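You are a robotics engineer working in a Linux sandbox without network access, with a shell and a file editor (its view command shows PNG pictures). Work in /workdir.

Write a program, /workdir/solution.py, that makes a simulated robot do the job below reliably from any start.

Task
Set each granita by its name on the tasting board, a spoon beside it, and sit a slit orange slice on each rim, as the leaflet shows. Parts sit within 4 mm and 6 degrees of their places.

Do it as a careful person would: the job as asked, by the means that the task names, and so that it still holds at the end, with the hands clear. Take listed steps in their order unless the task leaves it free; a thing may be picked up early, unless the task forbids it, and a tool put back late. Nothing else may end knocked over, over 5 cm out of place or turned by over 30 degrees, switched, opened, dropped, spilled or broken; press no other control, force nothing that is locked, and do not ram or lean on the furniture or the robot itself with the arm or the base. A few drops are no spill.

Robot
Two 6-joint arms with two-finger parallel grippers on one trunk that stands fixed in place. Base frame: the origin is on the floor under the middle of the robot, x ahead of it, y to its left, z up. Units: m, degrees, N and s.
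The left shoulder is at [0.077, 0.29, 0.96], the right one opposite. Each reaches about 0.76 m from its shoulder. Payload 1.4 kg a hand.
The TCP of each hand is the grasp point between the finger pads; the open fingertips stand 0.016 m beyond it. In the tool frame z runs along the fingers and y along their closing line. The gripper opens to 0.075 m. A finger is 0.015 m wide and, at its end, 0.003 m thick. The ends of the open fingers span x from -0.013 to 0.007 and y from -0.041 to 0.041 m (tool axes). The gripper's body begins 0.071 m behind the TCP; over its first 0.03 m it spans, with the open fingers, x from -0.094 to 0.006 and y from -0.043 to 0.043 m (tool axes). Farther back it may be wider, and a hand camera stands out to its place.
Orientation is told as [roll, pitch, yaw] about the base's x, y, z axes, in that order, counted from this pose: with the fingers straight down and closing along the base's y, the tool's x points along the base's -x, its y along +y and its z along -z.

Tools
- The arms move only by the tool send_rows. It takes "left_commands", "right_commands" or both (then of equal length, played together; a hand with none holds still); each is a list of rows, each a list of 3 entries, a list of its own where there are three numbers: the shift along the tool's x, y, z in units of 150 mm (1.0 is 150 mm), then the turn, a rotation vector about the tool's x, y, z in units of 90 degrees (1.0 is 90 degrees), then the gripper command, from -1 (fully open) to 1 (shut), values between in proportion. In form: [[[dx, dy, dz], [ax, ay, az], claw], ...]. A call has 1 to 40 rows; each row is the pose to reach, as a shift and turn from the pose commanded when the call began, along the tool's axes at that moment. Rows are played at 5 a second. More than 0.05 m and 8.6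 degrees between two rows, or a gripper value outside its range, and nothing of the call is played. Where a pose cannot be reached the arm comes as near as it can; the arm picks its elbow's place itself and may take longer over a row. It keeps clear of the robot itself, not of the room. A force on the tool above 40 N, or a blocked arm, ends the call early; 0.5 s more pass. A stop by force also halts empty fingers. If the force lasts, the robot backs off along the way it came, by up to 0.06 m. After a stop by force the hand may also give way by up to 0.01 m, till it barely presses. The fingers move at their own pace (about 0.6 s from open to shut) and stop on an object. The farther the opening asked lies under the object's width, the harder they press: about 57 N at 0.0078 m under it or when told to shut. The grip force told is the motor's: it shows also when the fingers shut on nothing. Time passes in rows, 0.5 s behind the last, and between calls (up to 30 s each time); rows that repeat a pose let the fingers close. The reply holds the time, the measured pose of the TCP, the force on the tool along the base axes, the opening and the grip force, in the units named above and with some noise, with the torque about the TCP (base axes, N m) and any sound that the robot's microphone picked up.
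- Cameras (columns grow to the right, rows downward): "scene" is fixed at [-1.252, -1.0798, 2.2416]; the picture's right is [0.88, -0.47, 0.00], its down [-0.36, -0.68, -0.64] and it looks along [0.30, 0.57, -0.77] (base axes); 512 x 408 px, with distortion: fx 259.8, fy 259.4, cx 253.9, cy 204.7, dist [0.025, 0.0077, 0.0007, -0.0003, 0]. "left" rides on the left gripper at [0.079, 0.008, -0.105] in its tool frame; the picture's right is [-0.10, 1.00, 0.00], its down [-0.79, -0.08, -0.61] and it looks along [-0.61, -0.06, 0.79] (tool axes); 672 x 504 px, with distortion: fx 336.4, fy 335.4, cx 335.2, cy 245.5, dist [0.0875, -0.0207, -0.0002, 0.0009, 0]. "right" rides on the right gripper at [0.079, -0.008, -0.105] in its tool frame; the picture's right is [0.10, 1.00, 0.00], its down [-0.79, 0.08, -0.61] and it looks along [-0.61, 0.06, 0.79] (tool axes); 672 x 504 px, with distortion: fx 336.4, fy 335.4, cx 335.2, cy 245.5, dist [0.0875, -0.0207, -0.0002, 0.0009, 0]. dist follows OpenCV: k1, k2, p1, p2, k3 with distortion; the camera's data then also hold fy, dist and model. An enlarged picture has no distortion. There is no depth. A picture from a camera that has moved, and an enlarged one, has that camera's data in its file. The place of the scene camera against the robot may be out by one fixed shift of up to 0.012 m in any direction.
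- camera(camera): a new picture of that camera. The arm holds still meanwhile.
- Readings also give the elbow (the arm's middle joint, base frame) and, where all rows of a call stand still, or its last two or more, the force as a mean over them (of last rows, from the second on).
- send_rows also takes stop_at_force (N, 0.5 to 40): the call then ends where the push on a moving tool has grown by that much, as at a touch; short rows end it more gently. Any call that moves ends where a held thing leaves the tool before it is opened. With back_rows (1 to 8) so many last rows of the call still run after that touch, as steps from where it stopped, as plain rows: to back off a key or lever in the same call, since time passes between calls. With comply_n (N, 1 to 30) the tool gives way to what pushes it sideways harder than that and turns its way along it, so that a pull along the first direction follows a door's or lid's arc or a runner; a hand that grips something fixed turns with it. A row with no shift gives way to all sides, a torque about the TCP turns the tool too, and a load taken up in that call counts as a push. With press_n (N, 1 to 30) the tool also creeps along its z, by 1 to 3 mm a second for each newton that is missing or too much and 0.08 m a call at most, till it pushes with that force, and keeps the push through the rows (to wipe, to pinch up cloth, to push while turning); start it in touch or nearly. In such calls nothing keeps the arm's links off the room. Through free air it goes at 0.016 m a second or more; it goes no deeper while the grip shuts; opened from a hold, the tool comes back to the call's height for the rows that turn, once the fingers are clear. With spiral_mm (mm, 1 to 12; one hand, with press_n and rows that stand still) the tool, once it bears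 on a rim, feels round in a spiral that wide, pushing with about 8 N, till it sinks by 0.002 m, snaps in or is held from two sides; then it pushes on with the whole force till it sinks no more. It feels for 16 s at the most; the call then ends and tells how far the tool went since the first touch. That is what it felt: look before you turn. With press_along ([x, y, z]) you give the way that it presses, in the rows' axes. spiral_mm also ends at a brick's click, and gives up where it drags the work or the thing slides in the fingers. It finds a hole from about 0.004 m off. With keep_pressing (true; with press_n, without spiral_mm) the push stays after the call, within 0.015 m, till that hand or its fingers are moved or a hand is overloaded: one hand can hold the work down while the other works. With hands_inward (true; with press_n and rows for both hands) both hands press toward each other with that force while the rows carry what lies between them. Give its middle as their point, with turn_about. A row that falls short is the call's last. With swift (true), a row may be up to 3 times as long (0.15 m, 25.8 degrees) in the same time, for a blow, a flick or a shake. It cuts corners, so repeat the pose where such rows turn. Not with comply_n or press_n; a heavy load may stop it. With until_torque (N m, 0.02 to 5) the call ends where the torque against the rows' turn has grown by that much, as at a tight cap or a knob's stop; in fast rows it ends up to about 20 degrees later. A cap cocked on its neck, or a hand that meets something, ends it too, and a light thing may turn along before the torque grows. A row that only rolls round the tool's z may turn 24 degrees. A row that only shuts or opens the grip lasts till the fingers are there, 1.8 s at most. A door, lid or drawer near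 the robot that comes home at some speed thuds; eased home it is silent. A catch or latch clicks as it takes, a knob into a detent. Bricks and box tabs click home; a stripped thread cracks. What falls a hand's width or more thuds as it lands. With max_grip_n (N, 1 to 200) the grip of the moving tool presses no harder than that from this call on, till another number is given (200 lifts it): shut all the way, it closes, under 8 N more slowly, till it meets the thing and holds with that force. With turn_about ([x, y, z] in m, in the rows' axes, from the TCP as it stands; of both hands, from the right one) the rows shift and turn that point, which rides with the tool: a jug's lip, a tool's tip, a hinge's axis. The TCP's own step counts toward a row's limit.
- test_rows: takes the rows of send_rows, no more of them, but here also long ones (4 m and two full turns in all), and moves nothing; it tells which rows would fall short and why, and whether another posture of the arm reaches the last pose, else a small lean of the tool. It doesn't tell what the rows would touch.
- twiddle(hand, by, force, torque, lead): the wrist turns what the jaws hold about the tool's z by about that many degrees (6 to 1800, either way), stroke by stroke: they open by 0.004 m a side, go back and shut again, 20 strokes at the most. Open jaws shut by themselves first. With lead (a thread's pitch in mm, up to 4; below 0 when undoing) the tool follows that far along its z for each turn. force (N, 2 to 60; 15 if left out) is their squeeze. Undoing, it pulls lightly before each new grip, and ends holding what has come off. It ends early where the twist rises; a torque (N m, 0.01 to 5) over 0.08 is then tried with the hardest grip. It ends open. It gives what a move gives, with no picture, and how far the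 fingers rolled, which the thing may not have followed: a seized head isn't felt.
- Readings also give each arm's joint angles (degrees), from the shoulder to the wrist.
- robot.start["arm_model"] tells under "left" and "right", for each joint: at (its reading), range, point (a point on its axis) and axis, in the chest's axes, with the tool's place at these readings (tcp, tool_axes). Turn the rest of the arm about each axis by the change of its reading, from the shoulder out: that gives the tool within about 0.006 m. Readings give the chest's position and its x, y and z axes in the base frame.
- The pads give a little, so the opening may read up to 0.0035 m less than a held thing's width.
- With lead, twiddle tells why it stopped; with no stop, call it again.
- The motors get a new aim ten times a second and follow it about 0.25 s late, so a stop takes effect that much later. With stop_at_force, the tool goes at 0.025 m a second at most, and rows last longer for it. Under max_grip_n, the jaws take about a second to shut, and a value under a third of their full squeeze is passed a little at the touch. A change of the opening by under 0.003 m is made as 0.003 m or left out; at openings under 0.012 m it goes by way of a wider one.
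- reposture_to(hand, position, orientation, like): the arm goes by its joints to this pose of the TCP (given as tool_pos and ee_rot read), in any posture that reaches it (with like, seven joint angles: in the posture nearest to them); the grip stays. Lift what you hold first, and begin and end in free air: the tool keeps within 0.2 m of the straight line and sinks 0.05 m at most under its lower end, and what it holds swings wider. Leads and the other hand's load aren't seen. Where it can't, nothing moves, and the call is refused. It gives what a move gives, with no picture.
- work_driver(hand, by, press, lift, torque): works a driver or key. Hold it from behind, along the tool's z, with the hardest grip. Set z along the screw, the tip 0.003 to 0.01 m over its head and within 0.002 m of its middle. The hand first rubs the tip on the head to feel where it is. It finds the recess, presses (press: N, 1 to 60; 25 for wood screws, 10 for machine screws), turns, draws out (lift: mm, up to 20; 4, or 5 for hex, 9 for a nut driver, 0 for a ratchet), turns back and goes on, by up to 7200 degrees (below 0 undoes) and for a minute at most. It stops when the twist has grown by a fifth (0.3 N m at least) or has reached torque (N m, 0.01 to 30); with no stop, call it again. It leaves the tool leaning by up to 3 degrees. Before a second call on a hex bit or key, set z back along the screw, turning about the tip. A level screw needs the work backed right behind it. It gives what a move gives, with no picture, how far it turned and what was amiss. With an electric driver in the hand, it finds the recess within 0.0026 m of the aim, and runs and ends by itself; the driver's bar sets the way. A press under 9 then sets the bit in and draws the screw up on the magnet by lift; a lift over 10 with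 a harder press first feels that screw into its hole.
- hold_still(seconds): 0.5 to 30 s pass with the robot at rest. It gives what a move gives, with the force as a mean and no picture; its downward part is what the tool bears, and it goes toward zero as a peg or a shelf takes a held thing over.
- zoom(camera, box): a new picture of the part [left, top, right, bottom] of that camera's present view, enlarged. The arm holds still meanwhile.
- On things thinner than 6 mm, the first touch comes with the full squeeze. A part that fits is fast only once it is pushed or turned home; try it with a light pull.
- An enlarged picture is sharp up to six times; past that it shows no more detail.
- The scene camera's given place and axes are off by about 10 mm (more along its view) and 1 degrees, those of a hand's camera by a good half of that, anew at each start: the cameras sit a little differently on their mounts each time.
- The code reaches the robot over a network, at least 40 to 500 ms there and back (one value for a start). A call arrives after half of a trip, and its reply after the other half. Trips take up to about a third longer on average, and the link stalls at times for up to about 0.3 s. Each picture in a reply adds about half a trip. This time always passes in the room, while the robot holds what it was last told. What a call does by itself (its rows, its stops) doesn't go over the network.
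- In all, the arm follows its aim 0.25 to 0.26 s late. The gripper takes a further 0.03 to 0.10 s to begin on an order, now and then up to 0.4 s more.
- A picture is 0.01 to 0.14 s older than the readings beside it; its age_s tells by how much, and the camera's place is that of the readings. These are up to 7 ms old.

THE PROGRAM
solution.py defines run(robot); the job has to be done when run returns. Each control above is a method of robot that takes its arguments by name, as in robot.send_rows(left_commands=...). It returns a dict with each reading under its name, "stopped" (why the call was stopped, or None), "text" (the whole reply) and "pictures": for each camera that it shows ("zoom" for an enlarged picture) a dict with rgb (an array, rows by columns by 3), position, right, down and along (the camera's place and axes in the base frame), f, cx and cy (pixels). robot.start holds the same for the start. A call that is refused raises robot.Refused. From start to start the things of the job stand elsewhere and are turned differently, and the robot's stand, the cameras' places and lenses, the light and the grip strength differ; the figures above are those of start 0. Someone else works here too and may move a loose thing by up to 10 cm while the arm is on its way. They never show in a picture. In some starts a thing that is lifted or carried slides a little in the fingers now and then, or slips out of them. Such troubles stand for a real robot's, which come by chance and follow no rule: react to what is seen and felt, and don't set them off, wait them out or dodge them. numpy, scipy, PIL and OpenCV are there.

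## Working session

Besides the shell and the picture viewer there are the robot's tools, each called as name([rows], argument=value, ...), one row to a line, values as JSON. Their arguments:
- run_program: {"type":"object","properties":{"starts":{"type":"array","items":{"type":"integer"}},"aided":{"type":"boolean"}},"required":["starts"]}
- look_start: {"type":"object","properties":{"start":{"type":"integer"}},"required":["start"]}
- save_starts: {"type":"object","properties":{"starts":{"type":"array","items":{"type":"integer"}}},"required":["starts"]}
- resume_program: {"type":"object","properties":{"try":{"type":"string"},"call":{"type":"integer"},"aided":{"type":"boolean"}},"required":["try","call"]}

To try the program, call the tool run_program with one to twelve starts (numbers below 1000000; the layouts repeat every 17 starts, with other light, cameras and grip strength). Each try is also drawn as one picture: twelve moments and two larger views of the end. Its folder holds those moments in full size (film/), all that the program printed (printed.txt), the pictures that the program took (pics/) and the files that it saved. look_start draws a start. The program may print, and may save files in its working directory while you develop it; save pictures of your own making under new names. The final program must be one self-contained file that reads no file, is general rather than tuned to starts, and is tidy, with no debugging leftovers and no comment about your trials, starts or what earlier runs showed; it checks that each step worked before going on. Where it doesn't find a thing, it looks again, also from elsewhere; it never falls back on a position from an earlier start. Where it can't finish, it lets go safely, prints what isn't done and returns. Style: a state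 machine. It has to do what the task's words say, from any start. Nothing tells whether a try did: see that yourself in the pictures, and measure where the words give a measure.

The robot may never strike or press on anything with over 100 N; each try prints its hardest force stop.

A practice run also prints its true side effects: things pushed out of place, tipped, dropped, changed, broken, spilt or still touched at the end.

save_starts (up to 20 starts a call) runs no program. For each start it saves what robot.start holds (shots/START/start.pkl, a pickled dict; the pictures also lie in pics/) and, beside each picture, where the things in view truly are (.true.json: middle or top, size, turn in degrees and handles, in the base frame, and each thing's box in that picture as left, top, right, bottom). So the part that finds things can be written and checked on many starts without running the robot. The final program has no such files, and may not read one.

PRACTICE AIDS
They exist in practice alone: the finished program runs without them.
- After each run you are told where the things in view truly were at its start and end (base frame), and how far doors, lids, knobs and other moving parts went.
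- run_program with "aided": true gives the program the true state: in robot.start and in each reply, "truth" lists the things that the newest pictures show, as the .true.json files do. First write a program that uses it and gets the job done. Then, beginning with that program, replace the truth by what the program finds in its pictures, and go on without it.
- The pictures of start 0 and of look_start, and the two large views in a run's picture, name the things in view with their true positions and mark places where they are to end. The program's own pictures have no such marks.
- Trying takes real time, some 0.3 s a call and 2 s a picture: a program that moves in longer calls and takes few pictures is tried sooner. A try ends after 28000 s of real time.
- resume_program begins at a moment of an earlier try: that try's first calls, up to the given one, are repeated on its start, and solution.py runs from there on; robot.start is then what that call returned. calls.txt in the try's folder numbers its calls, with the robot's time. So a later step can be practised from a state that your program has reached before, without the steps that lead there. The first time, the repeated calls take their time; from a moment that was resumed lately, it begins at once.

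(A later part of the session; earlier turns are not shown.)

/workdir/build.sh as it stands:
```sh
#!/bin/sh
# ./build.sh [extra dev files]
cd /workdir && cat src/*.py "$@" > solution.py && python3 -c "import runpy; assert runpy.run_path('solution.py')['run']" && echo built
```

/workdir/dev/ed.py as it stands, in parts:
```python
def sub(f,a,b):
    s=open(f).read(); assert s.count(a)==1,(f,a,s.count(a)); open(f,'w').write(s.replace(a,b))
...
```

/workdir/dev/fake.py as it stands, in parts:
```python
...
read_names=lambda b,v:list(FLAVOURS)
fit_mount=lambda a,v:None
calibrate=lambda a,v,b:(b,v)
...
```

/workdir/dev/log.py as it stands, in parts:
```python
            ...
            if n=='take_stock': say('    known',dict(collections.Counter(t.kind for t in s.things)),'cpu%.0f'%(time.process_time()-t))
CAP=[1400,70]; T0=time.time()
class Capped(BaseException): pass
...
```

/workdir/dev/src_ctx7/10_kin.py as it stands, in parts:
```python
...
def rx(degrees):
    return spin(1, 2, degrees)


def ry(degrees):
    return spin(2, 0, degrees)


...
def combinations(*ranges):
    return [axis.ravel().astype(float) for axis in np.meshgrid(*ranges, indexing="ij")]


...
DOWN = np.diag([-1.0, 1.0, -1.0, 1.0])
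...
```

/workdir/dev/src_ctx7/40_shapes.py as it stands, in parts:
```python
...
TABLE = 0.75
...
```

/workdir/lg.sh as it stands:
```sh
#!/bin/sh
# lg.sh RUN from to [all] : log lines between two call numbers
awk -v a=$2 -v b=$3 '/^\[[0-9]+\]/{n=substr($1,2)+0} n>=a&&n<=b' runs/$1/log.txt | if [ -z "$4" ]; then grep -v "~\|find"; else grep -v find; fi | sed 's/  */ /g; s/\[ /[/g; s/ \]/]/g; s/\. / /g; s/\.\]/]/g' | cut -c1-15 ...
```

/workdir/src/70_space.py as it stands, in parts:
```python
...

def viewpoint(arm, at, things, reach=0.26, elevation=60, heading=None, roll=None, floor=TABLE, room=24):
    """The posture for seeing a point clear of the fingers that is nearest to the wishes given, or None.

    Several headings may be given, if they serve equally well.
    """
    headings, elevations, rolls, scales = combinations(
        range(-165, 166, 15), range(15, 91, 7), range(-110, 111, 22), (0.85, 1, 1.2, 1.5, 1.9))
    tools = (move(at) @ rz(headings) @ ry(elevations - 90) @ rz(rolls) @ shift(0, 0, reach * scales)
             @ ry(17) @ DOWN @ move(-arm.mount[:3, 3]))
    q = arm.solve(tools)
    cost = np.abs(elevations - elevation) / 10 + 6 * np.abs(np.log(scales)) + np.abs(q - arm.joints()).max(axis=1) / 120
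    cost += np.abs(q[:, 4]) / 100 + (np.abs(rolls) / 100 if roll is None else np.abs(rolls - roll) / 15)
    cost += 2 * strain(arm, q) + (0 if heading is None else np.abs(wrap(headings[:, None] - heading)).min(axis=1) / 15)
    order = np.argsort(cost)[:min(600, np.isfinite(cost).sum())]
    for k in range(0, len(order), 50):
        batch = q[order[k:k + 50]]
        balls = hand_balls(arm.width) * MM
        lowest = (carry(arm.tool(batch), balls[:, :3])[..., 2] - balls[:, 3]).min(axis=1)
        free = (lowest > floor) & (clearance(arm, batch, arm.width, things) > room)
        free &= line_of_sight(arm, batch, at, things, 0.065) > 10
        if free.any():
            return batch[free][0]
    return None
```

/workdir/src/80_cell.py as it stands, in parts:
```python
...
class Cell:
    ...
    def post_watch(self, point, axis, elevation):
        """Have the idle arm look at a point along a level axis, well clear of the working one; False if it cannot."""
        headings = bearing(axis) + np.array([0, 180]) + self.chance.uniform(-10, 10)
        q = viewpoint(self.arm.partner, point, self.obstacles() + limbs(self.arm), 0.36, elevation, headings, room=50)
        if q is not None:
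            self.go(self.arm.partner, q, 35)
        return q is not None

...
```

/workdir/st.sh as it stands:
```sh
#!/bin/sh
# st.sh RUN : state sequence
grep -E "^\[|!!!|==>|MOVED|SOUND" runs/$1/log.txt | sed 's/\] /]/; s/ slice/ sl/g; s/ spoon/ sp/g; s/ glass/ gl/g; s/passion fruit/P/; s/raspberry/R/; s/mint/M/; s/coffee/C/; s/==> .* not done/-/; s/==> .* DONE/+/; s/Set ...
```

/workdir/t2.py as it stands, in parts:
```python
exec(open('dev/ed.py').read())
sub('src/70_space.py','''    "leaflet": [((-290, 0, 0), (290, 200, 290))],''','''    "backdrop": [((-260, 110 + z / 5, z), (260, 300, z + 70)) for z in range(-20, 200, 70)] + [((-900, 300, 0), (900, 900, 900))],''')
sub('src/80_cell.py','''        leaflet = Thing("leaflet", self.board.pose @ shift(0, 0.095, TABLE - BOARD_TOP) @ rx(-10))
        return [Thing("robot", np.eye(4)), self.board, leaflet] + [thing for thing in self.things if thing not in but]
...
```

```bash
cd /workdir && sed -i 's/^fit_mount=lambda a,v:None/fit_mount=flavour_at=lambda a,v:None/' dev/fake.py && cat > dry.sh <<'E'
#!/bin/sh
(timeout 570 python3 dev/fake.py 0 1 2 3 4 5 6 7 > /tmp/f1.txt 2>&1 & timeout 570 python3 dev/fake.py 8 9 10 11 12 13 14 15 16 > /tmp/f2.txt 2>&1; wait); cat /tmp/f1.txt /tmp/f2.txt | grep -v "board is set"
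E
chmod +x dry.sh; ./dry.sh | sed 's/ sp[0-3][lr]\/[0-9]*//g'
```

```text
0 gl1l/49 gl0r/59 gl2r/49 slow3 gl3r/65 sl0l20/55 [10,29,0.36] >l50 [15,36,0.36] sl1l20/59 [5,29,0.36] >r55 [15,43,0.36] sl2l35/63 [10,29,0.36] >r45 [15,43,0.36] sl3r40/47 [50,22,0.36] >r45 [15,43,0.36] calls 540 rows 5009 pics 217 34s
1 noview slow4 slow4 gl0r/33 gl2r/35 slow3 gl3l/59 gl1l/65 sl0r0/43 [14,29,0.36] sl1r0/31 [1,29,0.36] sl2r0/24 [1,29,0.36] sl3r0/24 [1,29,0.36] calls 417 rows 4040 pics 176 54s
2 gl0r/64 gl2r/40 gl1l/44 gl3r/50 gl1l/45 sl1l15/59 [1,29,0.36] >l60 [16,36,0.36] sl0l20/51 [9,29,0.36] >l45 [16,36,0.36] sl2l20/63 [9,29,0.36] >r45 [14,43,0.36] sl3r40/56 [49,29,0.43] >r45 [14,43,0.36] calls 557 rows 5132 pics 228 34s
3 spbr/17 gl0r/69 gl2r/50 gl3r/55 gl1l/64 sl0l25/59 [2,29,0.36] >l75 [18,36,0.36] sl1l30/63 [3,29,0.36] >r65 [27,43,0.36] sl2r55/63 [47,15,0.36] >r70 [12,43,0.36] sl3r40/63 [62,22,0.43] >r60 [27,36,0.36] calls 581 rows 5355 pics 228 34s
4 gl0r/59 gl2r/40 gl3r/55 gl1l/49 sl0l20/59 [10,29,0.36] >l50 [15,36,0.36] sl1l20/63 [10,29,0.36] >r55 [15,43,0.36] sl2l35/63 [5,29,0.36] >r45 [15,43,0.36] sl3r40/51 [55,15,0.36] >r45 [15,36,0.36] calls 547 rows 5041 pics 219 34s
5 gl0l/44 gl1l/59 gl3r/55 gl0r/54 gl2r/35 sl0l15/63 [14,29,0.36] >l60 [16,36,0.36] sl1l25/63 [4,29,0.36] >r50 [14,43,0.36] sl2r45/55 [59,29,0.43] >r45 [14,43,0.36] sl3r30/59 [59,22,0.43] >r45 [14,36,0.36] calls 548 rows 4979 pics 230 37s
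6 gl0r/64 gl2r/39 gl3r/55 gl1l/49 sl0l20/55 [9,29,0.36] >l45 [16,36,0.36] sl1l20/59 [6,29,0.36] >l70 [16,36,0.36] sl2l30/63 [1,29,0.36] >r45 [29,36,0.36] sl3r45/52 [59,29,0.43] >r45 [14,43,0.36] calls 535 rows 4891 pics 217 32s
7 gl1r/54 gl0l/50 gl2r/60 gl1l/49 gl3r/55 gl1l/55 sl3r45/55 [60,29,0.43] >r45 [15,43,0.36] sl0l25/55 [5,29,0.36] >l45 [15,36,0.36] sl1l20/59 [5,29,0.36] >l65 [15,36,0.36] sl2l25/63 [5,29,0.36] >r50 [30,43,0.36] calls 588 rows 5396 pics 241 35s
8 gl0r/59 gl2r/40 gl3r/50 gl1l/54 sl0l20/59 [9,29,0.36] >l50 [16,36,0.36] sl1l20/63 [6,29,0.36] >r55 [14,43,0.36] sl2l40/63 [4,29,0.36] >r45 [14,43,0.36] sl3r45/48 [44,22,0.36] >r45 [14,36,0.36] calls 540 rows 4995 pics 217 32s
9 spbr/36 gl0r/64 gl2r/55 gl3r/65 gl1l/45 sl0l20/51 [8,29,0.36] >l45 [17,36,0.36] sl1l15/63 [2,29,0.36] >l60 [17,36,0.36] sl2l25/63 [3,29,0.36] >r45 [13,43,0.36] sl3r40/59 [63,22,0.43] >r45 [13,43,0.36] calls 560 rows 5207 pics 228 38s
10 gl2r/59 gl0l/64 gl2l/64 gl1l/54 gl3r/60 gl2r/59 sl0l35/59 [5,22,0.36] >l65 [15,29,0.36] sl1l30/63 [0,29,0.36] >l75 [15,36,0.36] sl2l35/63 [10,29,0.36] >r70 [30,43,0.36] sl3r60/64 [45,15,0.36] >r75 [15,43,0.36] calls 613 rows 5677 pics 243 33s
11 spbr/30 gl2r/54 gl0l/64 gl2l/64 gl1l/65 gl3r/55 gl2r/54 sl0l35/59 [10,22,0.36] >l65 [15,36,0.36] sl1l30/63 [0,29,0.36] TURN >l60 [15,36,0.36] sl2l35/63 [5,29,0.36] >r65 [30,43,0.36] sl3r55/63 [35,22,0.36] >r65 [15,43,0.36] calls 641 rows 5928 pics 253 38s
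12 spbr/36 gl0r/64 gl3r/49 gl1l/44 gl2r/35 sl1l15/63 [15,29,0.36] >l60 [15,36,0.36] sl0l20/55 [5,29,0.36] >l45 [15,36,0.36] sl2l25/63 [5,29,0.36] >r45 [15,43,0.36] sl3r40/55 [65,22,0.43] >r45 [15,43,0.36] calls 561 rows 5137 pics 228 40s
13 gl0r/64 gl2r/39 gl1l/55 gl3r/55 sl0l20/55 [9,29,0.36] >l45 [16,36,0.36] sl1l15/63 [1,29,0.36] >l60 [16,36,0.36] sl2l25/63 [4,29,0.36] >r45 [14,43,0.36] sl3r40/60 [64,22,0.43] >r45 [14,43,0.36] calls 539 rows 4964 pics 217 34s
14 gl0r/54 gl2r/65 gl3r/50 gl1l/54 sl0l15/59 [3,29,0.36] >l55 [18,29,0.36] sl1l20/59 [7,29,0.36] >r50 [12,43,0.36] sl2r45/55 [42,22,0.36] >r45 [12,43,0.36] sl3r30/59 [57,22,0.43] >r45 [12,36,0.36] calls 536 rows 4923 pics 215 33s
15 gl2r/54 gl0l/64 gl2r/59 gl3r/55 gl1l/54 sl1l30/63 [1,29,0.36] TURN >l65 [14,36,0.36] sl2l40/63 [6,29,0.36] >r65 [31,43,0.36] sl0l35/63 [11,22,0.36] >l65 [14,36,0.36] sl3r55/63 [36,15,0.36] >r65 [16,43,0.36] calls 604 rows 5593 pics 231 32s
16 gl1l/44 gl0r/64 gl2r/39 gl3r/50 gl1l/44 sl2l25/63 [11,29,0.36] >r45 [14,43,0.36] sl0l20/55 [9,29,0.36] >l45 [16,36,0.36] sl1l15/63 [1,29,0.36] >l60 [16,36,0.36] sl3r40/60 [64,22,0.43] >r45 [14,43,0.36] calls 572 rows 5237 pics 234 34s
```

```bash
cd /workdir && cat > /tmp/e2.py <<'E'
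exec(open('dev/ed.py').read())
f='src/70_space.py'
sub(f,'floor=TABLE, room=24):','floor=TABLE, room=24, squints=(0,)):')
sub(f,'''    Several headings may be given, if they serve equally well.
''','''    Several headings may be given, if they serve equally well. Squints put the point to the picture's side.
''')
sub(f,'''    headings, elevations, rolls, scales = combinations(
        range(-165, 166, 15), range(15, 91, 7), range(-110, 111, 22), (0.85, 1, 1.2, 1.5, 1.9))''','''    headings, elevations, rolls, scales, squints = combinations(
        range(-165, 166, 15), range(15, 91, 7), range(-110, 111, 22), (0.85, 1, 1.2, 1.5, 1.9), squints)''')
sub(f,'''@ ry(17) @ DOWN''','''@ rx(squints) @ ry(17) @ DOWN''')
sub(f,'''    cost += np.abs(q[:, 4]) / 100 +''','''    cost += (np.abs(q[:, 4]) + np.abs(squints)) / 100 +''')
sub('src/80_cell.py','''0.36, elevation, headings, room=50)''','''0.36, elevation, headings,
                      room=50, squints=(0, 25, -25))''')
E
python3 /tmp/e2.py; timeout 500 python3 dev/fake.py 0 3 5 12 13 | grep -v "board is set" | sed 's/ sp[0-3][lr]\/[0-9]*//g'
```

```text
0 gl1l/49 gl0r/59 gl2r/49 slow3 gl3r/65 sl0l20/55 [10,29,0.36] >l50 [0,36,0.36] sl1l20/59 [5,29,0.36] >r55 [0,43,0.36] sl2l35/63 [10,29,0.36] >r45 [15,43,0.36] sl3r40/47 [35,29,0.36] >r45 [0,43,0.36] calls 540 rows 5002 pics 217 34s
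3 spbr/17 gl0r/69 gl2r/50 gl3r/55 gl1l/64 sl0l25/59 [2,29,0.36] >l75 [3,43,0.36] sl1l30/63 [3,29,0.36] >r65 [12,43,0.36] sl2r55/63 [32,22,0.36] >r70 [12,50,0.36] sl3r40/63 [47,22,0.43] >r60 [12,36,0.36] calls 581 rows 5362 pics 228 34s
5 gl0l/44 gl1l/59 gl3r/55 gl0r/54 gl2r/35 sl0l15/63 [14,29,0.36] >l60 [16,36,0.36] sl1l25/63 [4,29,0.36] >r50 [1,43,0.36] sl2r45/55 [29,29,0.36] >r45 [14,43,0.36] sl3r30/59 [59,29,0.43] >r45 [1,36,0.36] calls 551 rows 4976 pics 230 40s
12 spbr/36 gl0r/64 gl3r/49 gl1l/44 gl2r/35 sl1l15/63 [15,29,0.36] >l60 [0,43,0.36] sl0l20/55 [5,29,0.36] >l45 [0,36,0.36] sl2l25/63 [5,29,0.36] >r45 [0,43,0.36] sl3r40/55 [35,29,0.36] >r45 [0,36,0.36] calls 562 rows 5148 pics 228 41s
13 gl0r/64 gl2r/39 gl1l/55 gl3r/55 sl0l20/55 [9,29,0.36] >l45 [1,36,0.36] sl1l15/63 [1,29,0.36] >l60 [1,43,0.36] sl2l25/63 [4,29,0.36] >r45 [1,43,0.36] sl3r40/60 [34,29,0.36] >r45 [1,36,0.36] calls 540 rows 4971 pics 217 34s
```

```bash
cd /workdir && sed -i 's/^CAP=\[1400,70\]/CAP=[1500,70]/' dev/log.py && ./build.sh dev/log.py && python3 -c "import ast;ast.parse(open('solution.py').read())"
```

```text
built
```

run_program(starts=[63,64,65,66], aided=true)

```text
start 63: the program ran to its end; ended at 2192 s after 1110 calls; force stops 0; side effects: none; picture: runs/018_start63/film.png
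truly, at the start (base frame, m): tasting board middle [0.63, -0.07, 0.759], turned -90.0 degrees; tasting spoon middle [0.447, -0.11, 0.768], turned 179.0 degrees; passion fruit granita middle [0.492, -0.421, 0.803], turned -140.0 degrees; slit orange slice middle [0.464, 0.061, 0.781], turned 88.0 degrees; tasting spoon middle [0.446, -0.15, 0.768], turned 179.0 degrees; raspberry granita middle [0.647, 0.231, 0.803], turned 2.0 degrees; slit orange slice middle [0.462, 0.025, 0.781], turned 88.0 degrees; tasting spoon middle [0.446, -0.19, 0.768], turned 179.0 degrees; mint granita middle [0.666, -0.392, 0.803], turned -5.0 degrees; slit orange slice middle [0.461, -0.011, 0.781], turned 88.0 degrees; tasting spoon middle [0.471, -0.323, 0.754], turned 5.0 degrees; coffee granita middle [0.482, 0.228, 0.803], turned -92.0 degrees; slit orange slice middle [0.459, -0.047, 0.781], turned 88.0 degrees; spoon rest middle [0.446, -0.17, 0.757], turned -91.0 degrees; garnish rail middle [0.461, 0.009, 0.767], turned -92.0 degrees
truly, at the end (base frame, m): tasting board middle [0.63, -0.07, 0.759], turned -90.0 degrees; tasting spoon middle [0.63, 0.072, 0.768], turned -180.0 degrees; passion fruit granita middle [0.647, 0.129, 0.817], turned -74.0 degrees; slit orange slice middle [0.646, 0.049, 0.847], turned -88.0 degrees; tasting spoon middle [0.628, -0.16, 0.768], turned 180.0 degrees; raspberry granita middle [0.647, 0.013, 0.817], turned -38.0 degrees; slit orange slice middle [0.648, 0.165, 0.847], turned -97.0 degrees; tasting spoon middle [0.631, -0.276, 0.768], turned 180.0 degrees; mint granita middle [0.647, -0.103, 0.817], turned 38.0 degrees; slit orange slice middle [0.647, -0.066, 0.847], turned -90.0 degrees; tasting spoon middle [0.632, -0.043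, 0.768], turned 180.0 degrees; coffee granita middle [0.646, -0.22, 0.817], turned -116.0 degrees; slit orange slice middle [0.648, -0.183, 0.847], turned -94.0 degrees; label middle [0.531, 0.575, 0.826], turned -90.0 degrees; spoon rest middle [0.446, -0.17, 0.757], turned -91.0 degrees
truly, parts that move: gift box right inner wall turns from 90 (shut) to 0 (open) degrees: -0 at the start, -0 to -0 on the way, -0 at the end; gift box right wall top turns from 90 (shut) to 0 (open) degrees: -0 at the start, -0 to -0 on the way, -0 at the end
Setback: a glass is not where it was expected
Setback: a slice is not seen at the fingers
The tasting board is set.

start 64: the program ran to its end; ended at 2448 s after 1073 calls; force stops 0; side effects: none; picture: runs/018_start64/film.png
truly, at the start (base frame, m): tasting board middle [0.636, -0.057, 0.759], turned -89.0 degrees; tasting spoon middle [0.474, -0.154, 0.768], turned 174.0 degrees; passion fruit granita middle [0.442, -0.389, 0.803], turned -28.0 degrees; slit orange slice middle [0.486, 0.1, 0.781], turned 105.0 degrees; tasting spoon middle [0.47, -0.194, 0.768], turned 174.0 degrees; raspberry granita middle [0.749, 0.267, 0.803], turned 141.0 degrees; slit orange slice middle [0.496, 0.065, 0.781], turned 105.0 degrees; tasting spoon middle [0.466, -0.234, 0.768], turned 174.0 degrees; mint granita middle [0.568, -0.511, 0.803], turned 129.0 degrees; slit orange slice middle [0.505, 0.03, 0.781], turned 105.0 degrees; tasting spoon middle [0.463, -0.274, 0.768], turned 174.0 degrees; coffee granita middle [0.456, 0.266, 0.803], turned -9.0 degrees; slit orange slice middle [0.514, -0.005, 0.781], turned 105.0 degrees; garnish rail middle [0.5, 0.049, 0.767], turned -75.0 degrees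; spoon rest middle [0.468, -0.214, 0.757], turned -96.0 degrees; orange slice middle [0.47, -0.733, 0.767], turned -90.0 degrees
truly, at the end (base frame, m): tasting board middle [0.636, -0.057, 0.759], turned -89.0 degrees; tasting spoon middle [0.634, 0.085, 0.768], turned -179.0 degrees; passion fruit granita middle [0.649, 0.142, 0.817], turned 55.0 degrees; slit orange slice middle [0.652, -0.056, 0.847], turned 172.0 degrees; tasting spoon middle [0.638, -0.149, 0.768], turned -180.0 degrees; raspberry granita middle [0.651, 0.026, 0.817], turned 108.0 degrees; slit orange slice middle [0.65, 0.063, 0.847], turned -94.0 degrees; tasting spoon middle [0.64, -0.264, 0.768], turned -179.0 degrees; mint granita middle [0.654, -0.092, 0.817], turned -169.0 degrees; slit orange slice middle [0.646, 0.179, 0.847], turned -88.0 degrees; tasting spoon middle [0.637, -0.032, 0.768], turned -179.0 degrees; coffee granita middle [0.656, -0.206, 0.817], turned -47.0 degrees; slit orange slice middle [0.656, -0.169, 0.847], turned -84.0 degrees; spoon rest middle [0.468, -0.214, 0.757], turned -96.0 degrees
truly, parts that move: gift box right inner wall turns from 90 (shut) to 0 (open) degrees: -0 at the start, -0 to -0 on the way, -0 at the end; gift box right outer wall turns from 90 (shut) to 0 (open) degrees: -0 at the start, -0 to -0 on the way, -0 at the end; gift box right front ear turns from 90 (shut) to 0 (open) degrees: -0 at the start, -0 to -0 on the way, -0 at the end; gift box right back ear turns from 90 (shut) to 0 (open) degrees: 0 at the start, 0 to 0 on the way, 0 at the end; gift box right wall top turns from 90 (shut) to 0 (open) degrees: -0 at the start, -0 to -0 on the way, -0 at the end
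Setback: a glass is not where it was expected
Setback: a slice is not seen at the fingers
Setback: a slice is not seen at the fingers
Setback: a slice is not seen at the fingers
Setback: a slice is not seen at the fingers
The tasting board is set.

start 65: the program ran to its end; ended at 1832 s after 930 calls; force stops 1, the hardest at 40 N; side effects: none; picture: runs/018_start65/film.png
truly, at the start (base frame, m): tasting board middle [0.64, -0.145, 0.759], turned -87.0 degrees; tasting spoon middle [0.454, -0.121, 0.768], turned -178.0 degrees; passion fruit granita middle [0.477, -0.418, 0.803], turned -81.0 degrees; slit orange slice middle [0.508, 0.056, 0.781], turned 83.0 degrees; tasting spoon middle [0.455, -0.161, 0.768], turned -178.0 degrees; raspberry granita middle [0.689, 0.309, 0.803], turned -9.0 degrees; slit orange slice middle [0.503, 0.02, 0.781], turned 83.0 degrees; tasting spoon middle [0.457, -0.201, 0.768], turned -178.0 degrees; mint granita middle [0.756, -0.535, 0.803], turned -167.0 degrees; slit orange slice middle [0.499, -0.016, 0.781], turned 83.0 degrees; tasting spoon middle [0.459, -0.241, 0.768], turned -178.0 degrees; coffee granita middle [0.491, 0.21, 0.803], turned 98.0 degrees; slit orange slice middle [0.494, -0.051, 0.781], turned 83.0 degrees; garnish rail middle [0.501, 0.004, 0.767], turned -97.0 degrees; spoon rest middle [0.456, -0.181, 0.757], turned -88.0 degrees
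truly, at the end (base frame, m): tasting board middle [0.639, -0.145, 0.759], turned -87.0 degrees; tasting spoon middle [0.639, -0.119, 0.768], turned -177.0 degrees; passion fruit granita middle [0.647, 0.054, 0.817], turned -31.0 degrees; slit orange slice middle [0.646, 0.09, 0.847], turned -83.0 degrees; tasting spoon middle [0.649, -0.35, 0.768], turned -177.0 degrees; raspberry granita middle [0.652, -0.061, 0.817], turned -51.0 degrees; slit orange slice middle [0.659, -0.141, 0.847], turned -87.0 degrees; tasting spoon middle [0.643, -0.234, 0.768], turned -177.0 degrees; mint granita middle [0.658, -0.178, 0.817], turned -155.0 degrees; slit orange slice middle [0.651, -0.025, 0.847], turned -88.0 degrees; tasting spoon middle [0.634, -0.004, 0.768], turned -178.0 degrees; coffee granita middle [0.663, -0.293, 0.817], turned 51.0 degrees; slit orange slice middle [0.662, -0.257, 0.847], turned -93.0 degrees; label middle [0.531, 0.525, 0.826], turned -90.0 degrees; label feeder middle [0.557, 0.525, 0.787], turned -90.0 degrees; spoon rest middle [0.456, -0.181, 0.757], turned -88.0 degrees
truly, parts that move: gift box right inner wall turns from 90 (shut) to 0 (open) degrees: -0 at the start, -0 to -0 on the way, -0 at the end
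Setback: the left arm was stopped in row 7 (left hand): the force on the tool passed its limit at 40 N (the readings are from after the stop); the commanded pose is now the measured one
The tasting board is set.

start 66: the program ran to its end; ended at 3072 s after 1500 calls; force stops 0; side effects: none; picture: runs/018_start66/film.png
truly, at the start (base frame, m): tasting board middle [0.69, -0.01, 0.759], turned -91.0 degrees; tasting spoon middle [0.532, -0.111, 0.768], turned 172.0 degrees; passion fruit granita middle [0.512, -0.345, 0.803], turned -80.0 degrees; slit orange slice middle [0.537, 0.158, 0.781], turned 85.0 degrees; tasting spoon middle [0.527, -0.151, 0.768], turned 172.0 degrees; raspberry granita middle [0.611, 0.367, 0.803], turned -114.0 degrees; slit orange slice middle [0.533, 0.122, 0.781], turned 85.0 degrees; tasting spoon middle [0.521, -0.191, 0.768], turned 172.0 degrees; mint granita middle [0.761, -0.354, 0.803], turned 37.0 degrees; slit orange slice middle [0.53, 0.087, 0.781], turned 85.0 degrees; tasting spoon middle [0.516, -0.23, 0.768], turned 172.0 degrees; coffee granita middle [0.473, 0.255, 0.803], turned -39.0 degrees; slit orange slice middle [0.526, 0.051, 0.781], turned 85.0 degrees; garnish rail middle [0.532, 0.106, 0.767], turned -95.0 degrees; orange slice middle [0.52, -0.683, 0.767], turned -90.0 degrees; spoon rest middle [0.524, -0.171, 0.757], turned -98.0 degrees
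truly, at the end (base frame, m): tasting board middle [0.69, -0.01, 0.759], turned -91.0 degrees; passion fruit granita middle [0.709, 0.189, 0.817], turned -23.0 degrees; tasting spoon middle [0.69, 0.131, 0.768], turned 179.0 degrees; raspberry granita middle [0.707, 0.073, 0.817], turned -161.0 degrees; tasting spoon middle [0.689, 0.017, 0.768], turned 180.0 degrees; mint granita middle [0.707, -0.044, 0.817], turned 65.0 degrees; slit orange slice middle [0.707, 0.225, 0.847], turned 95.0 degrees; tasting spoon middle [0.69, -0.1, 0.768], turned 179.0 degrees; coffee granita middle [0.707, -0.16, 0.817], turned -82.0 degrees; slit orange slice middle [0.677, -0.139, 0.847], turned -24.0 degrees; spoon rest middle [0.524, -0.171, 0.757], turned -98.0 degrees; leaflet middle [0.888, -0.054, 0.883], turned -90.0 degrees; garnish rail middle [0.531, 0.106, 0.767], turned -96.0 degrees
truly, parts that move: gift box right inner wall turns from 90 (shut) to 0 (open) degrees: -0 at the start, -0 to -0 on the way, -0 at the end; gift box right outer wall turns from 90 (shut) to 0 (open) degrees: -0 at the start, -0 to -0 on the way, -0 at the end; gift box right front ear turns from 90 (shut) to 0 (open) degrees: -0 at the start, -0 to -0 on the way, -0 at the end; gift box right wall top turns from 90 (shut) to 0 (open) degrees: -0 at the start, -0 to -0 on the way, -0 at the end; gift box right back ear turns from 90 (shut) to 0 (open) degrees: 0 at the start, 0 to 0 on the way, 0 at the end
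Setback: the fingers do not get down to a spoon
Setback: the right arm was stopped in row 8 (right hand): the held thing left the tool; the commanded pose is now the measured one
Setback: the right arm was stopped in row 10 (right hand): the arm was blocked; the commanded pose is now the measured one
Setback: the left arm was stopped in row 9 (left hand): the held thing left the tool; the commanded pose is now the measured one
Setback: a slice is not seen at the fingers
Setback: a slice is not seen at the fingers
Setback: a slice is not seen at the fingers
Setback: a slice is not seen at the fingers
Setback: a slice is not seen at the fingers
CAPPED push slice 11
```

```bash
cd /workdir; for s in 63 64 65 66; do echo "== $s"; ./st.sh 018_start$s | cut -c1-1700; done; ./lg.sh 018_start65 560 720 all | grep -v close_ups | head -70
```

```text
== 63
[0]survey [56]take_stock MOVED R granita [61. 6. 0.] [111]pick M sp Rt + !!! ('a gl is not where it was expected') [159]take_stock sp [226]pick P sp L - [280]pick P sp L + [337]pick C sp Rt + [372]pick sp berth Rt - [412]pick R sp Rt + [468]pick P gl Rt + [516]pick C gl Rt + [570]pick R gl L + [631]pick M gl Rt + [680]pick C sl Rt - [727]push sl + [769]pick P sl L - [815]push sl !!! ('a sl is not seen at fingers') - [848]push sl + [880]pick R sl L - [921]push sl + [965]pick M sl L - [1018]push sl - [1043]push sl + [1081]review sl [1109]finish sl 
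== 64
[0]survey [56]take_stock MOVED P granita [90. 29. 0.] !!! ('a gl is not where it was expected') [101]take_stock sp [160]pick R sp Rt + [202]pick P sp L + [241]pick M sp Rt + [275]pick C sp Rt + [327]pick P gl Rt + [375]pick M gl Rt + [432]pick R gl L + [488]pick C gl Rt + [536]pick R sl L - [581]push sl !!! ('a sl is not seen at fingers') - [618]push sl + [655]pick P sl L - [698]push sl !!! ('a sl is not seen at fingers') - [724]push sl !!! ('a sl is not seen at fingers') [757]take_stock sl - [797]push sl [797]turn sl - [825]push sl MOVED P granita [ 3. -1. -2.] !!! ('a sl is not seen at fingers') [844]take_stock sl + [891]pick M sl L - [933]push sl + [969]pick C sl Rt - [1013]push sl + [1044]review sl [1072]finish sl 
== 65
[0]survey [57]take_stock [106]pick R sp Rt + [145]pick P sp Rt + [187]pick M sp Rt - [229]pick M sp Rt + [274]pick C sp Rt + [314]pick P gl Rt + [369]pick M gl Rt + [427]pick C gl Rt + [473]pick R gl L + [522]pick P sl L - [581]push sl + [618]pick R sl L - [663]push sl + [700]pick M sl L MOVED M granita [ 2. -3. 1.] MOVED M granita [-1. 6. 1.] MOVED M granita [ 1. -6. -1.] MOVED M granita [0. 4. 1.] MOVED M granita [ 0. -4. -1.] MOVED M granita [-5. 1. 0.] MOVED M granita [ 5. -2. -1.] !!! ('left arm was stopped in row 7 (left hand): force on tool passed its limit at 40 N (readings are from after stop) - [776]push sl + [817]pick C sl Rt - [864]push sl + [900]review sl [929]finish sl 
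== 66
[0]survey [57]take_stock [119]pick C sp Rt + [151]take_stock sp [225]pick R sp Rt - [274]pick R sp L !!! ('fingers do not get down to a sp') [303]pick R sp L + [352]pick M sp Rt + [388]take_stock sp [461]pick P sp L + [511]pick M gl Rt !!! ('right arm was stopped in row 8 (right hand): held thing left tool [523]take_stock gl [577]pick M gl Rt - [632]pick P gl L + [672]pick M gl Rt + [743]pick C gl Rt !!! ('right arm was stopped in row 10 (right hand): arm was blocked + [791]pick R gl L !!! ('left arm was stopped in row 9 (left hand): held thing left tool [809]take_stock gl MOVED R granita [-67. 2. 0.] [854]pick R gl L + [894]pick P sl L - [951]push sl !!! ('a sl is not seen at fingers') - [987]push sl !!! ('a sl is not seen at fingers') [1002]take_stock sl - [1053]push sl + [1098]pick M sl L - [1137]push sl + [1184]pick R sl L - [1226]push sl !!! ('a sl is not seen at fingers') - [1268]push sl !!! ('a sl is not seen at fingers') [1296]take_stock sl - [1341]push sl !!! ('a sl is not seen at fingers') [1359]take_stock sl - [1402]push sl + [1450]pick C sl Rt - [1496]push sl 
[575] check slice
 inspect slice [144, 145] m0.65 s1.00 [-0 -0.7 -1.7 -0 -1.1 2.6] [-233.8 10.1 78.3] yaw13.9 tilt90.0 roll2.6 | true [-232.8 10.2 79] y19 t90
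 ==> the passion fruit slice not done
[581] push slice
 ~ reach_for [-0.7 -0.1 -2.2] > [-0.7 -0.1 -2.2] [0.4 0.7 -0.1] 0
 reach_for glass [146] m0.47 s0.83 [1.1 1.6 2.5 0.4 0.1 0] [-196.9 19.3 51.5] yaw0.0 tilt0.4 | true [-197.4 17.4 49] y55 t0
 ~ reach_for [1 1.2 0.4] > [-0.4 0.4 -2.6] [-0.1 0.1 -0.1] 1
 ~ reach_for [-0.5 -1.1 -1] > [0.4 -0.4 -0.8] [0 -0.2 0] 6
 WATCH True right off36 el36 d0.36
 ~ push [5.7 -2.8 0.7] > [-0.2 -0.1 -0.8] [0.8 0.5 0.6] 2
 watch glass [147] m0.67 s0.84 [-0.8 -2.5 0.8 0 0.1 -0] [-198.7 15.5 49.8] yaw-0.0 tilt0.1 | true [-197.4 17.4 49] y55 t0
 watch slice [147] m0.39 s0.60 [-0.1 0 0.5 -0.2 -7.8 -0] [-234.3 13.1 79] yaw-0.8 tilt89.8 roll0.0 | true [-233.6 13.2 79] y3 t90
 ~ push [-0.2 -3.6 -0.8] > [-0.7 -0.1 0.2] [-0.1 0.2 -0.2] 2
 watch glass [148] m0.70 s0.85 [-0.1 -0.2 0.2 -0.1 0 -0] [-198.1 17.8 49.2] yaw-0.0 tilt0.1 | true [-197.4 17.4 49] y55 t0
 watch slice [148] m0.46 s1.00 [0.1 -0.1 -5.6 -1.2 -2.6 -0] [-234.1 18.7 78.9] yaw-3.4 tilt88.6 roll0.0 | true [-233.3 19.2 79] y2 t90
[605] check slice
 inspect slice [149, 150] m0.67 s1.00 [0.1 -0.7 -0.2 0 2.8 1.6] [-234.5 18.2 78.3] yaw2.8 tilt90.0 roll1.6 | true [-234.4 18.3 79] y4 t90
 ==> the passion fruit slice DONE
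[613] choose slice
 inspect slice [151, 152] m0.69 s0.91 [-1.1 0.4 -0.3 0 0.9 -0.1] [-136 -132.9 13] yaw-99.3 tilt90.0 roll-0.3 | true [-136.2 -134.1 13] y85 t90
[618] pick slice the raspberry slice left
 ~ reach_for [-0.2 1.8 -4.2] > [0.4 0.2 -1.2] [-0.1 0.4 -0.4] 2
 reach_for slice [153] m0.47 s1.00 [0 -0 0.6 -0.1 -0.2 0] [-135.4 -133 13] yaw80.5 tilt89.9 roll0.3 | true [-136.2 -134.1 13] y85 t90
 ~ reach_for [1.1 0 1.5] > [1.1 0 1.5] [-0.4 0.1 0.1] 0
 ~ reach_for [-0 1 -0] > [-0.2 0.4 0.2] [-0.4 -0.1 0.1] 1
 grip w1.5 f36.5
[630] lift slice
 ~ lift [0.7 -0.4 0.6] > [0.7 -0.4 0.6] [0 -0.1 -0] 0
 ~ lift [1.2 -1.3 2.4] > [1.2 -1.3 2.4] [-0.5 -0.6 -0.1] 0
 ~ lift [-0.8 1.9 -2.1] > [-0.8 1.9 -2.1] [0.4 0.1 0.2] 0
[633] transfer slice
[634] put slice
 hang glass [154] m0.50 s0.15 [-0.1 2.1 0.8 -0 -0.1 -0] [-82.2 20.1 49.8] yaw0.0 tilt0.1 | true [-82.2 18.3 49] y39 t0
 WATCH True right off29 el28 d0.36
 watch glass [155] m0.62 s1.00 [-1.7 0.8 0.1 -0 -0 0] [-83.7 18.8 49.1] yaw0.0 tilt0.0 | true [-82.2 18.3 49] y39 t0
 watch slice [155] m0.79 s0.85 [-1.9 -3.7 0.2 -0.1 0.2 0.1] [-120.3 7.6 104.7] yaw15.0 tilt89.6 roll0.1 | true [-119.9 4.3 108] y-106 t89
 ~ hang [2.5 1.3 -2.6] > [0.2 -0.2 0.4] [0.9 0.1 -0.1] 5
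 watch glass [156] m0.61 s1.00 [-0.3 -0.2 -0.5 -0.1 -0 0] [-82.3 17.9 48.5] yaw0.0 tilt0.1 | true [-82.2 18.3 49] y39 t0
 watch slice [156] m0.78 s0.89 [-1.3 -2.3 0 -0 0 -0] [-118.3 7.8 99.5] yaw14.9 tilt90.2 roll-0.8 | true [-117.9 5.2 102] y-154 t90
 ~ hang [1.2 6.1 -1.5] > [0.5 1.8 -1] [-0.1 -0.1 -0.2] 1
 watch glass [157] m0.62 s1.00 [-0.1 -0.2 0.3 0 -0 -0] [-82.2 17.8 49.3] yaw-0.0 tilt0.0 | true [-82.2 18.3 49] y39 t0
 watch slice [157] m0.78 s0.86 [1.6 1.5 0 -0 0 0] [-115.6 10 95.4] yaw14.8 tilt90.1 roll0.2 | true [-114.8 6 99] y-129 t90
 ~ hang [1 -5.3 0.8] > [-0.3 1.2 -0.3] [0.2 0 0.2] 2
 watch glass [158] m0.60 s1.00 [-0.4 1.1 -1 0.1 0.2 0] [-82.2 19 48] yaw0.0 tilt0.2 | true [-82.2 18.3 50] y37 t0
 watch slice [158] m0.73 s0.87 [0.7 0.7 0 -0 0 0] [-117 8.9 84.9] yaw15.2 tilt90.0 roll-0.2 | true [-116.8 7.1 87] y-144 t90
 ~ let_go [-1.1 -0.5 -2.1] > [-1.1 -0.5 -2.1] [0.3 0.6 0.1] 0
[655] check slice
 inspect slice [159, 160] m0.63 s1.00 [0.4 -0.3 3 -0 -0.7 2.1] [-116.2 5.7 78.7] yaw14.3 tilt90.0 roll2.1 | true [-116.8 6.1 79] y-167 t90
 ==> the raspberry slice not done
[663] push slice
 ~ reach_for [-0.3 -1.8 -2.8] > [-0.9 -0.2 -2.8] [0.5 0.7 0.4] 2
 reach_for glass [161] m0.59 s0.62 [-1.5 -0.6 1 -0 0.3 0] [-83.3 17.5 50] yaw-0.0 tilt0.3 | true [-83.2 18.4 49] y37 t0
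 ~ reach_for [0.4 -0.1 0.5] > [0.4 -0.1 0.5] [-0.3 -0.1 -0.1] 0
 ~ reach_for [0.5 0.2 -0.3] > [0.5 0.2 -0.3] [0 -0.1 0.1] 0
 WATCH True left off51 el50 d0.36
 ~ push [4.1 -1.2 -1.5] > [-0.1 0.4 1.1] [0.5 -0.5 0.4] 3
 watch glass [162] m0.48 s0.66 [-0 2.6 0 0.3 -0 -0] [-82 20.4 49] yaw-0.0 tilt0.3 | true [-83.2 17.4 50] y36 t1
 watch slice [162] m0.74 s1.00 [0.3 0.1 0.6 -2.2 -10.6 -0.2] [-117.9 13 79.1] yaw-3.6 tilt87.8 roll0.1 | true [-120.5 13.3 79] y13 t91
 ~ push [-0.1 -3.1 1.1] > [0.1 -0.6 -0] [-0.1 -0.2 0] 2
 watch glass [163] m0.56 s0.65 [0.7 0.8 -0.1 0.1 -0.3 0] [-81.6 18.8 48.8] yaw0.0 tilt0.3 | true [-83.2 17.4 49] y36 t0
 watch slice [163] m0.78 s1.00 [0 -0 -2.7 1.4 1.8 -0] [-117.8 15.7 79] yaw-1.7 tilt89.2 roll-0.0 | true [-119.3 16.3 79] y-2 t90
 ~ push [0.1 -2.2 -0] > [-0.4 -0.5 -1.2] [0 -0.6 0] 1
 watch glass [164] m0.57 s0.64 [0.3 0 0.3 0.1 -0.2 -0] [-81.9 18 49.3] yaw-0.0 tilt0.2 | true [-83.2 17.4 49] y36 t0
 watch slice [164] m0.79 s1.00 [0 -0 -2 -1.7 -1 0] [-117.7 17.7 78.9] yaw-2.7 tilt87.5 roll0.0 | true [-119.2 18.3 79] y-2 t90
[686] check slice
 inspect slice [165, 166] m0.65 s1.00 [-0.6 0.3 0.6 -0 -1.7 4.5] [-119.2 17.4 79.3] yaw-1.7 tilt90.1 roll4.5 | true [-119.2 18.3 79] y-1 t90
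 ==> the raspberry slice DONE
[694] choose slice
 inspect slice [167, 168] m0.71 s1.00 [-1.3 0.8 -0.7 -0 0.5 -0.6] [-171.1 -126.5 13] yaw-99.9 tilt90.0 roll-0.8 | true [-171.8 -126.2 13] y66 t90
[700] pick slice the mint slice left
```

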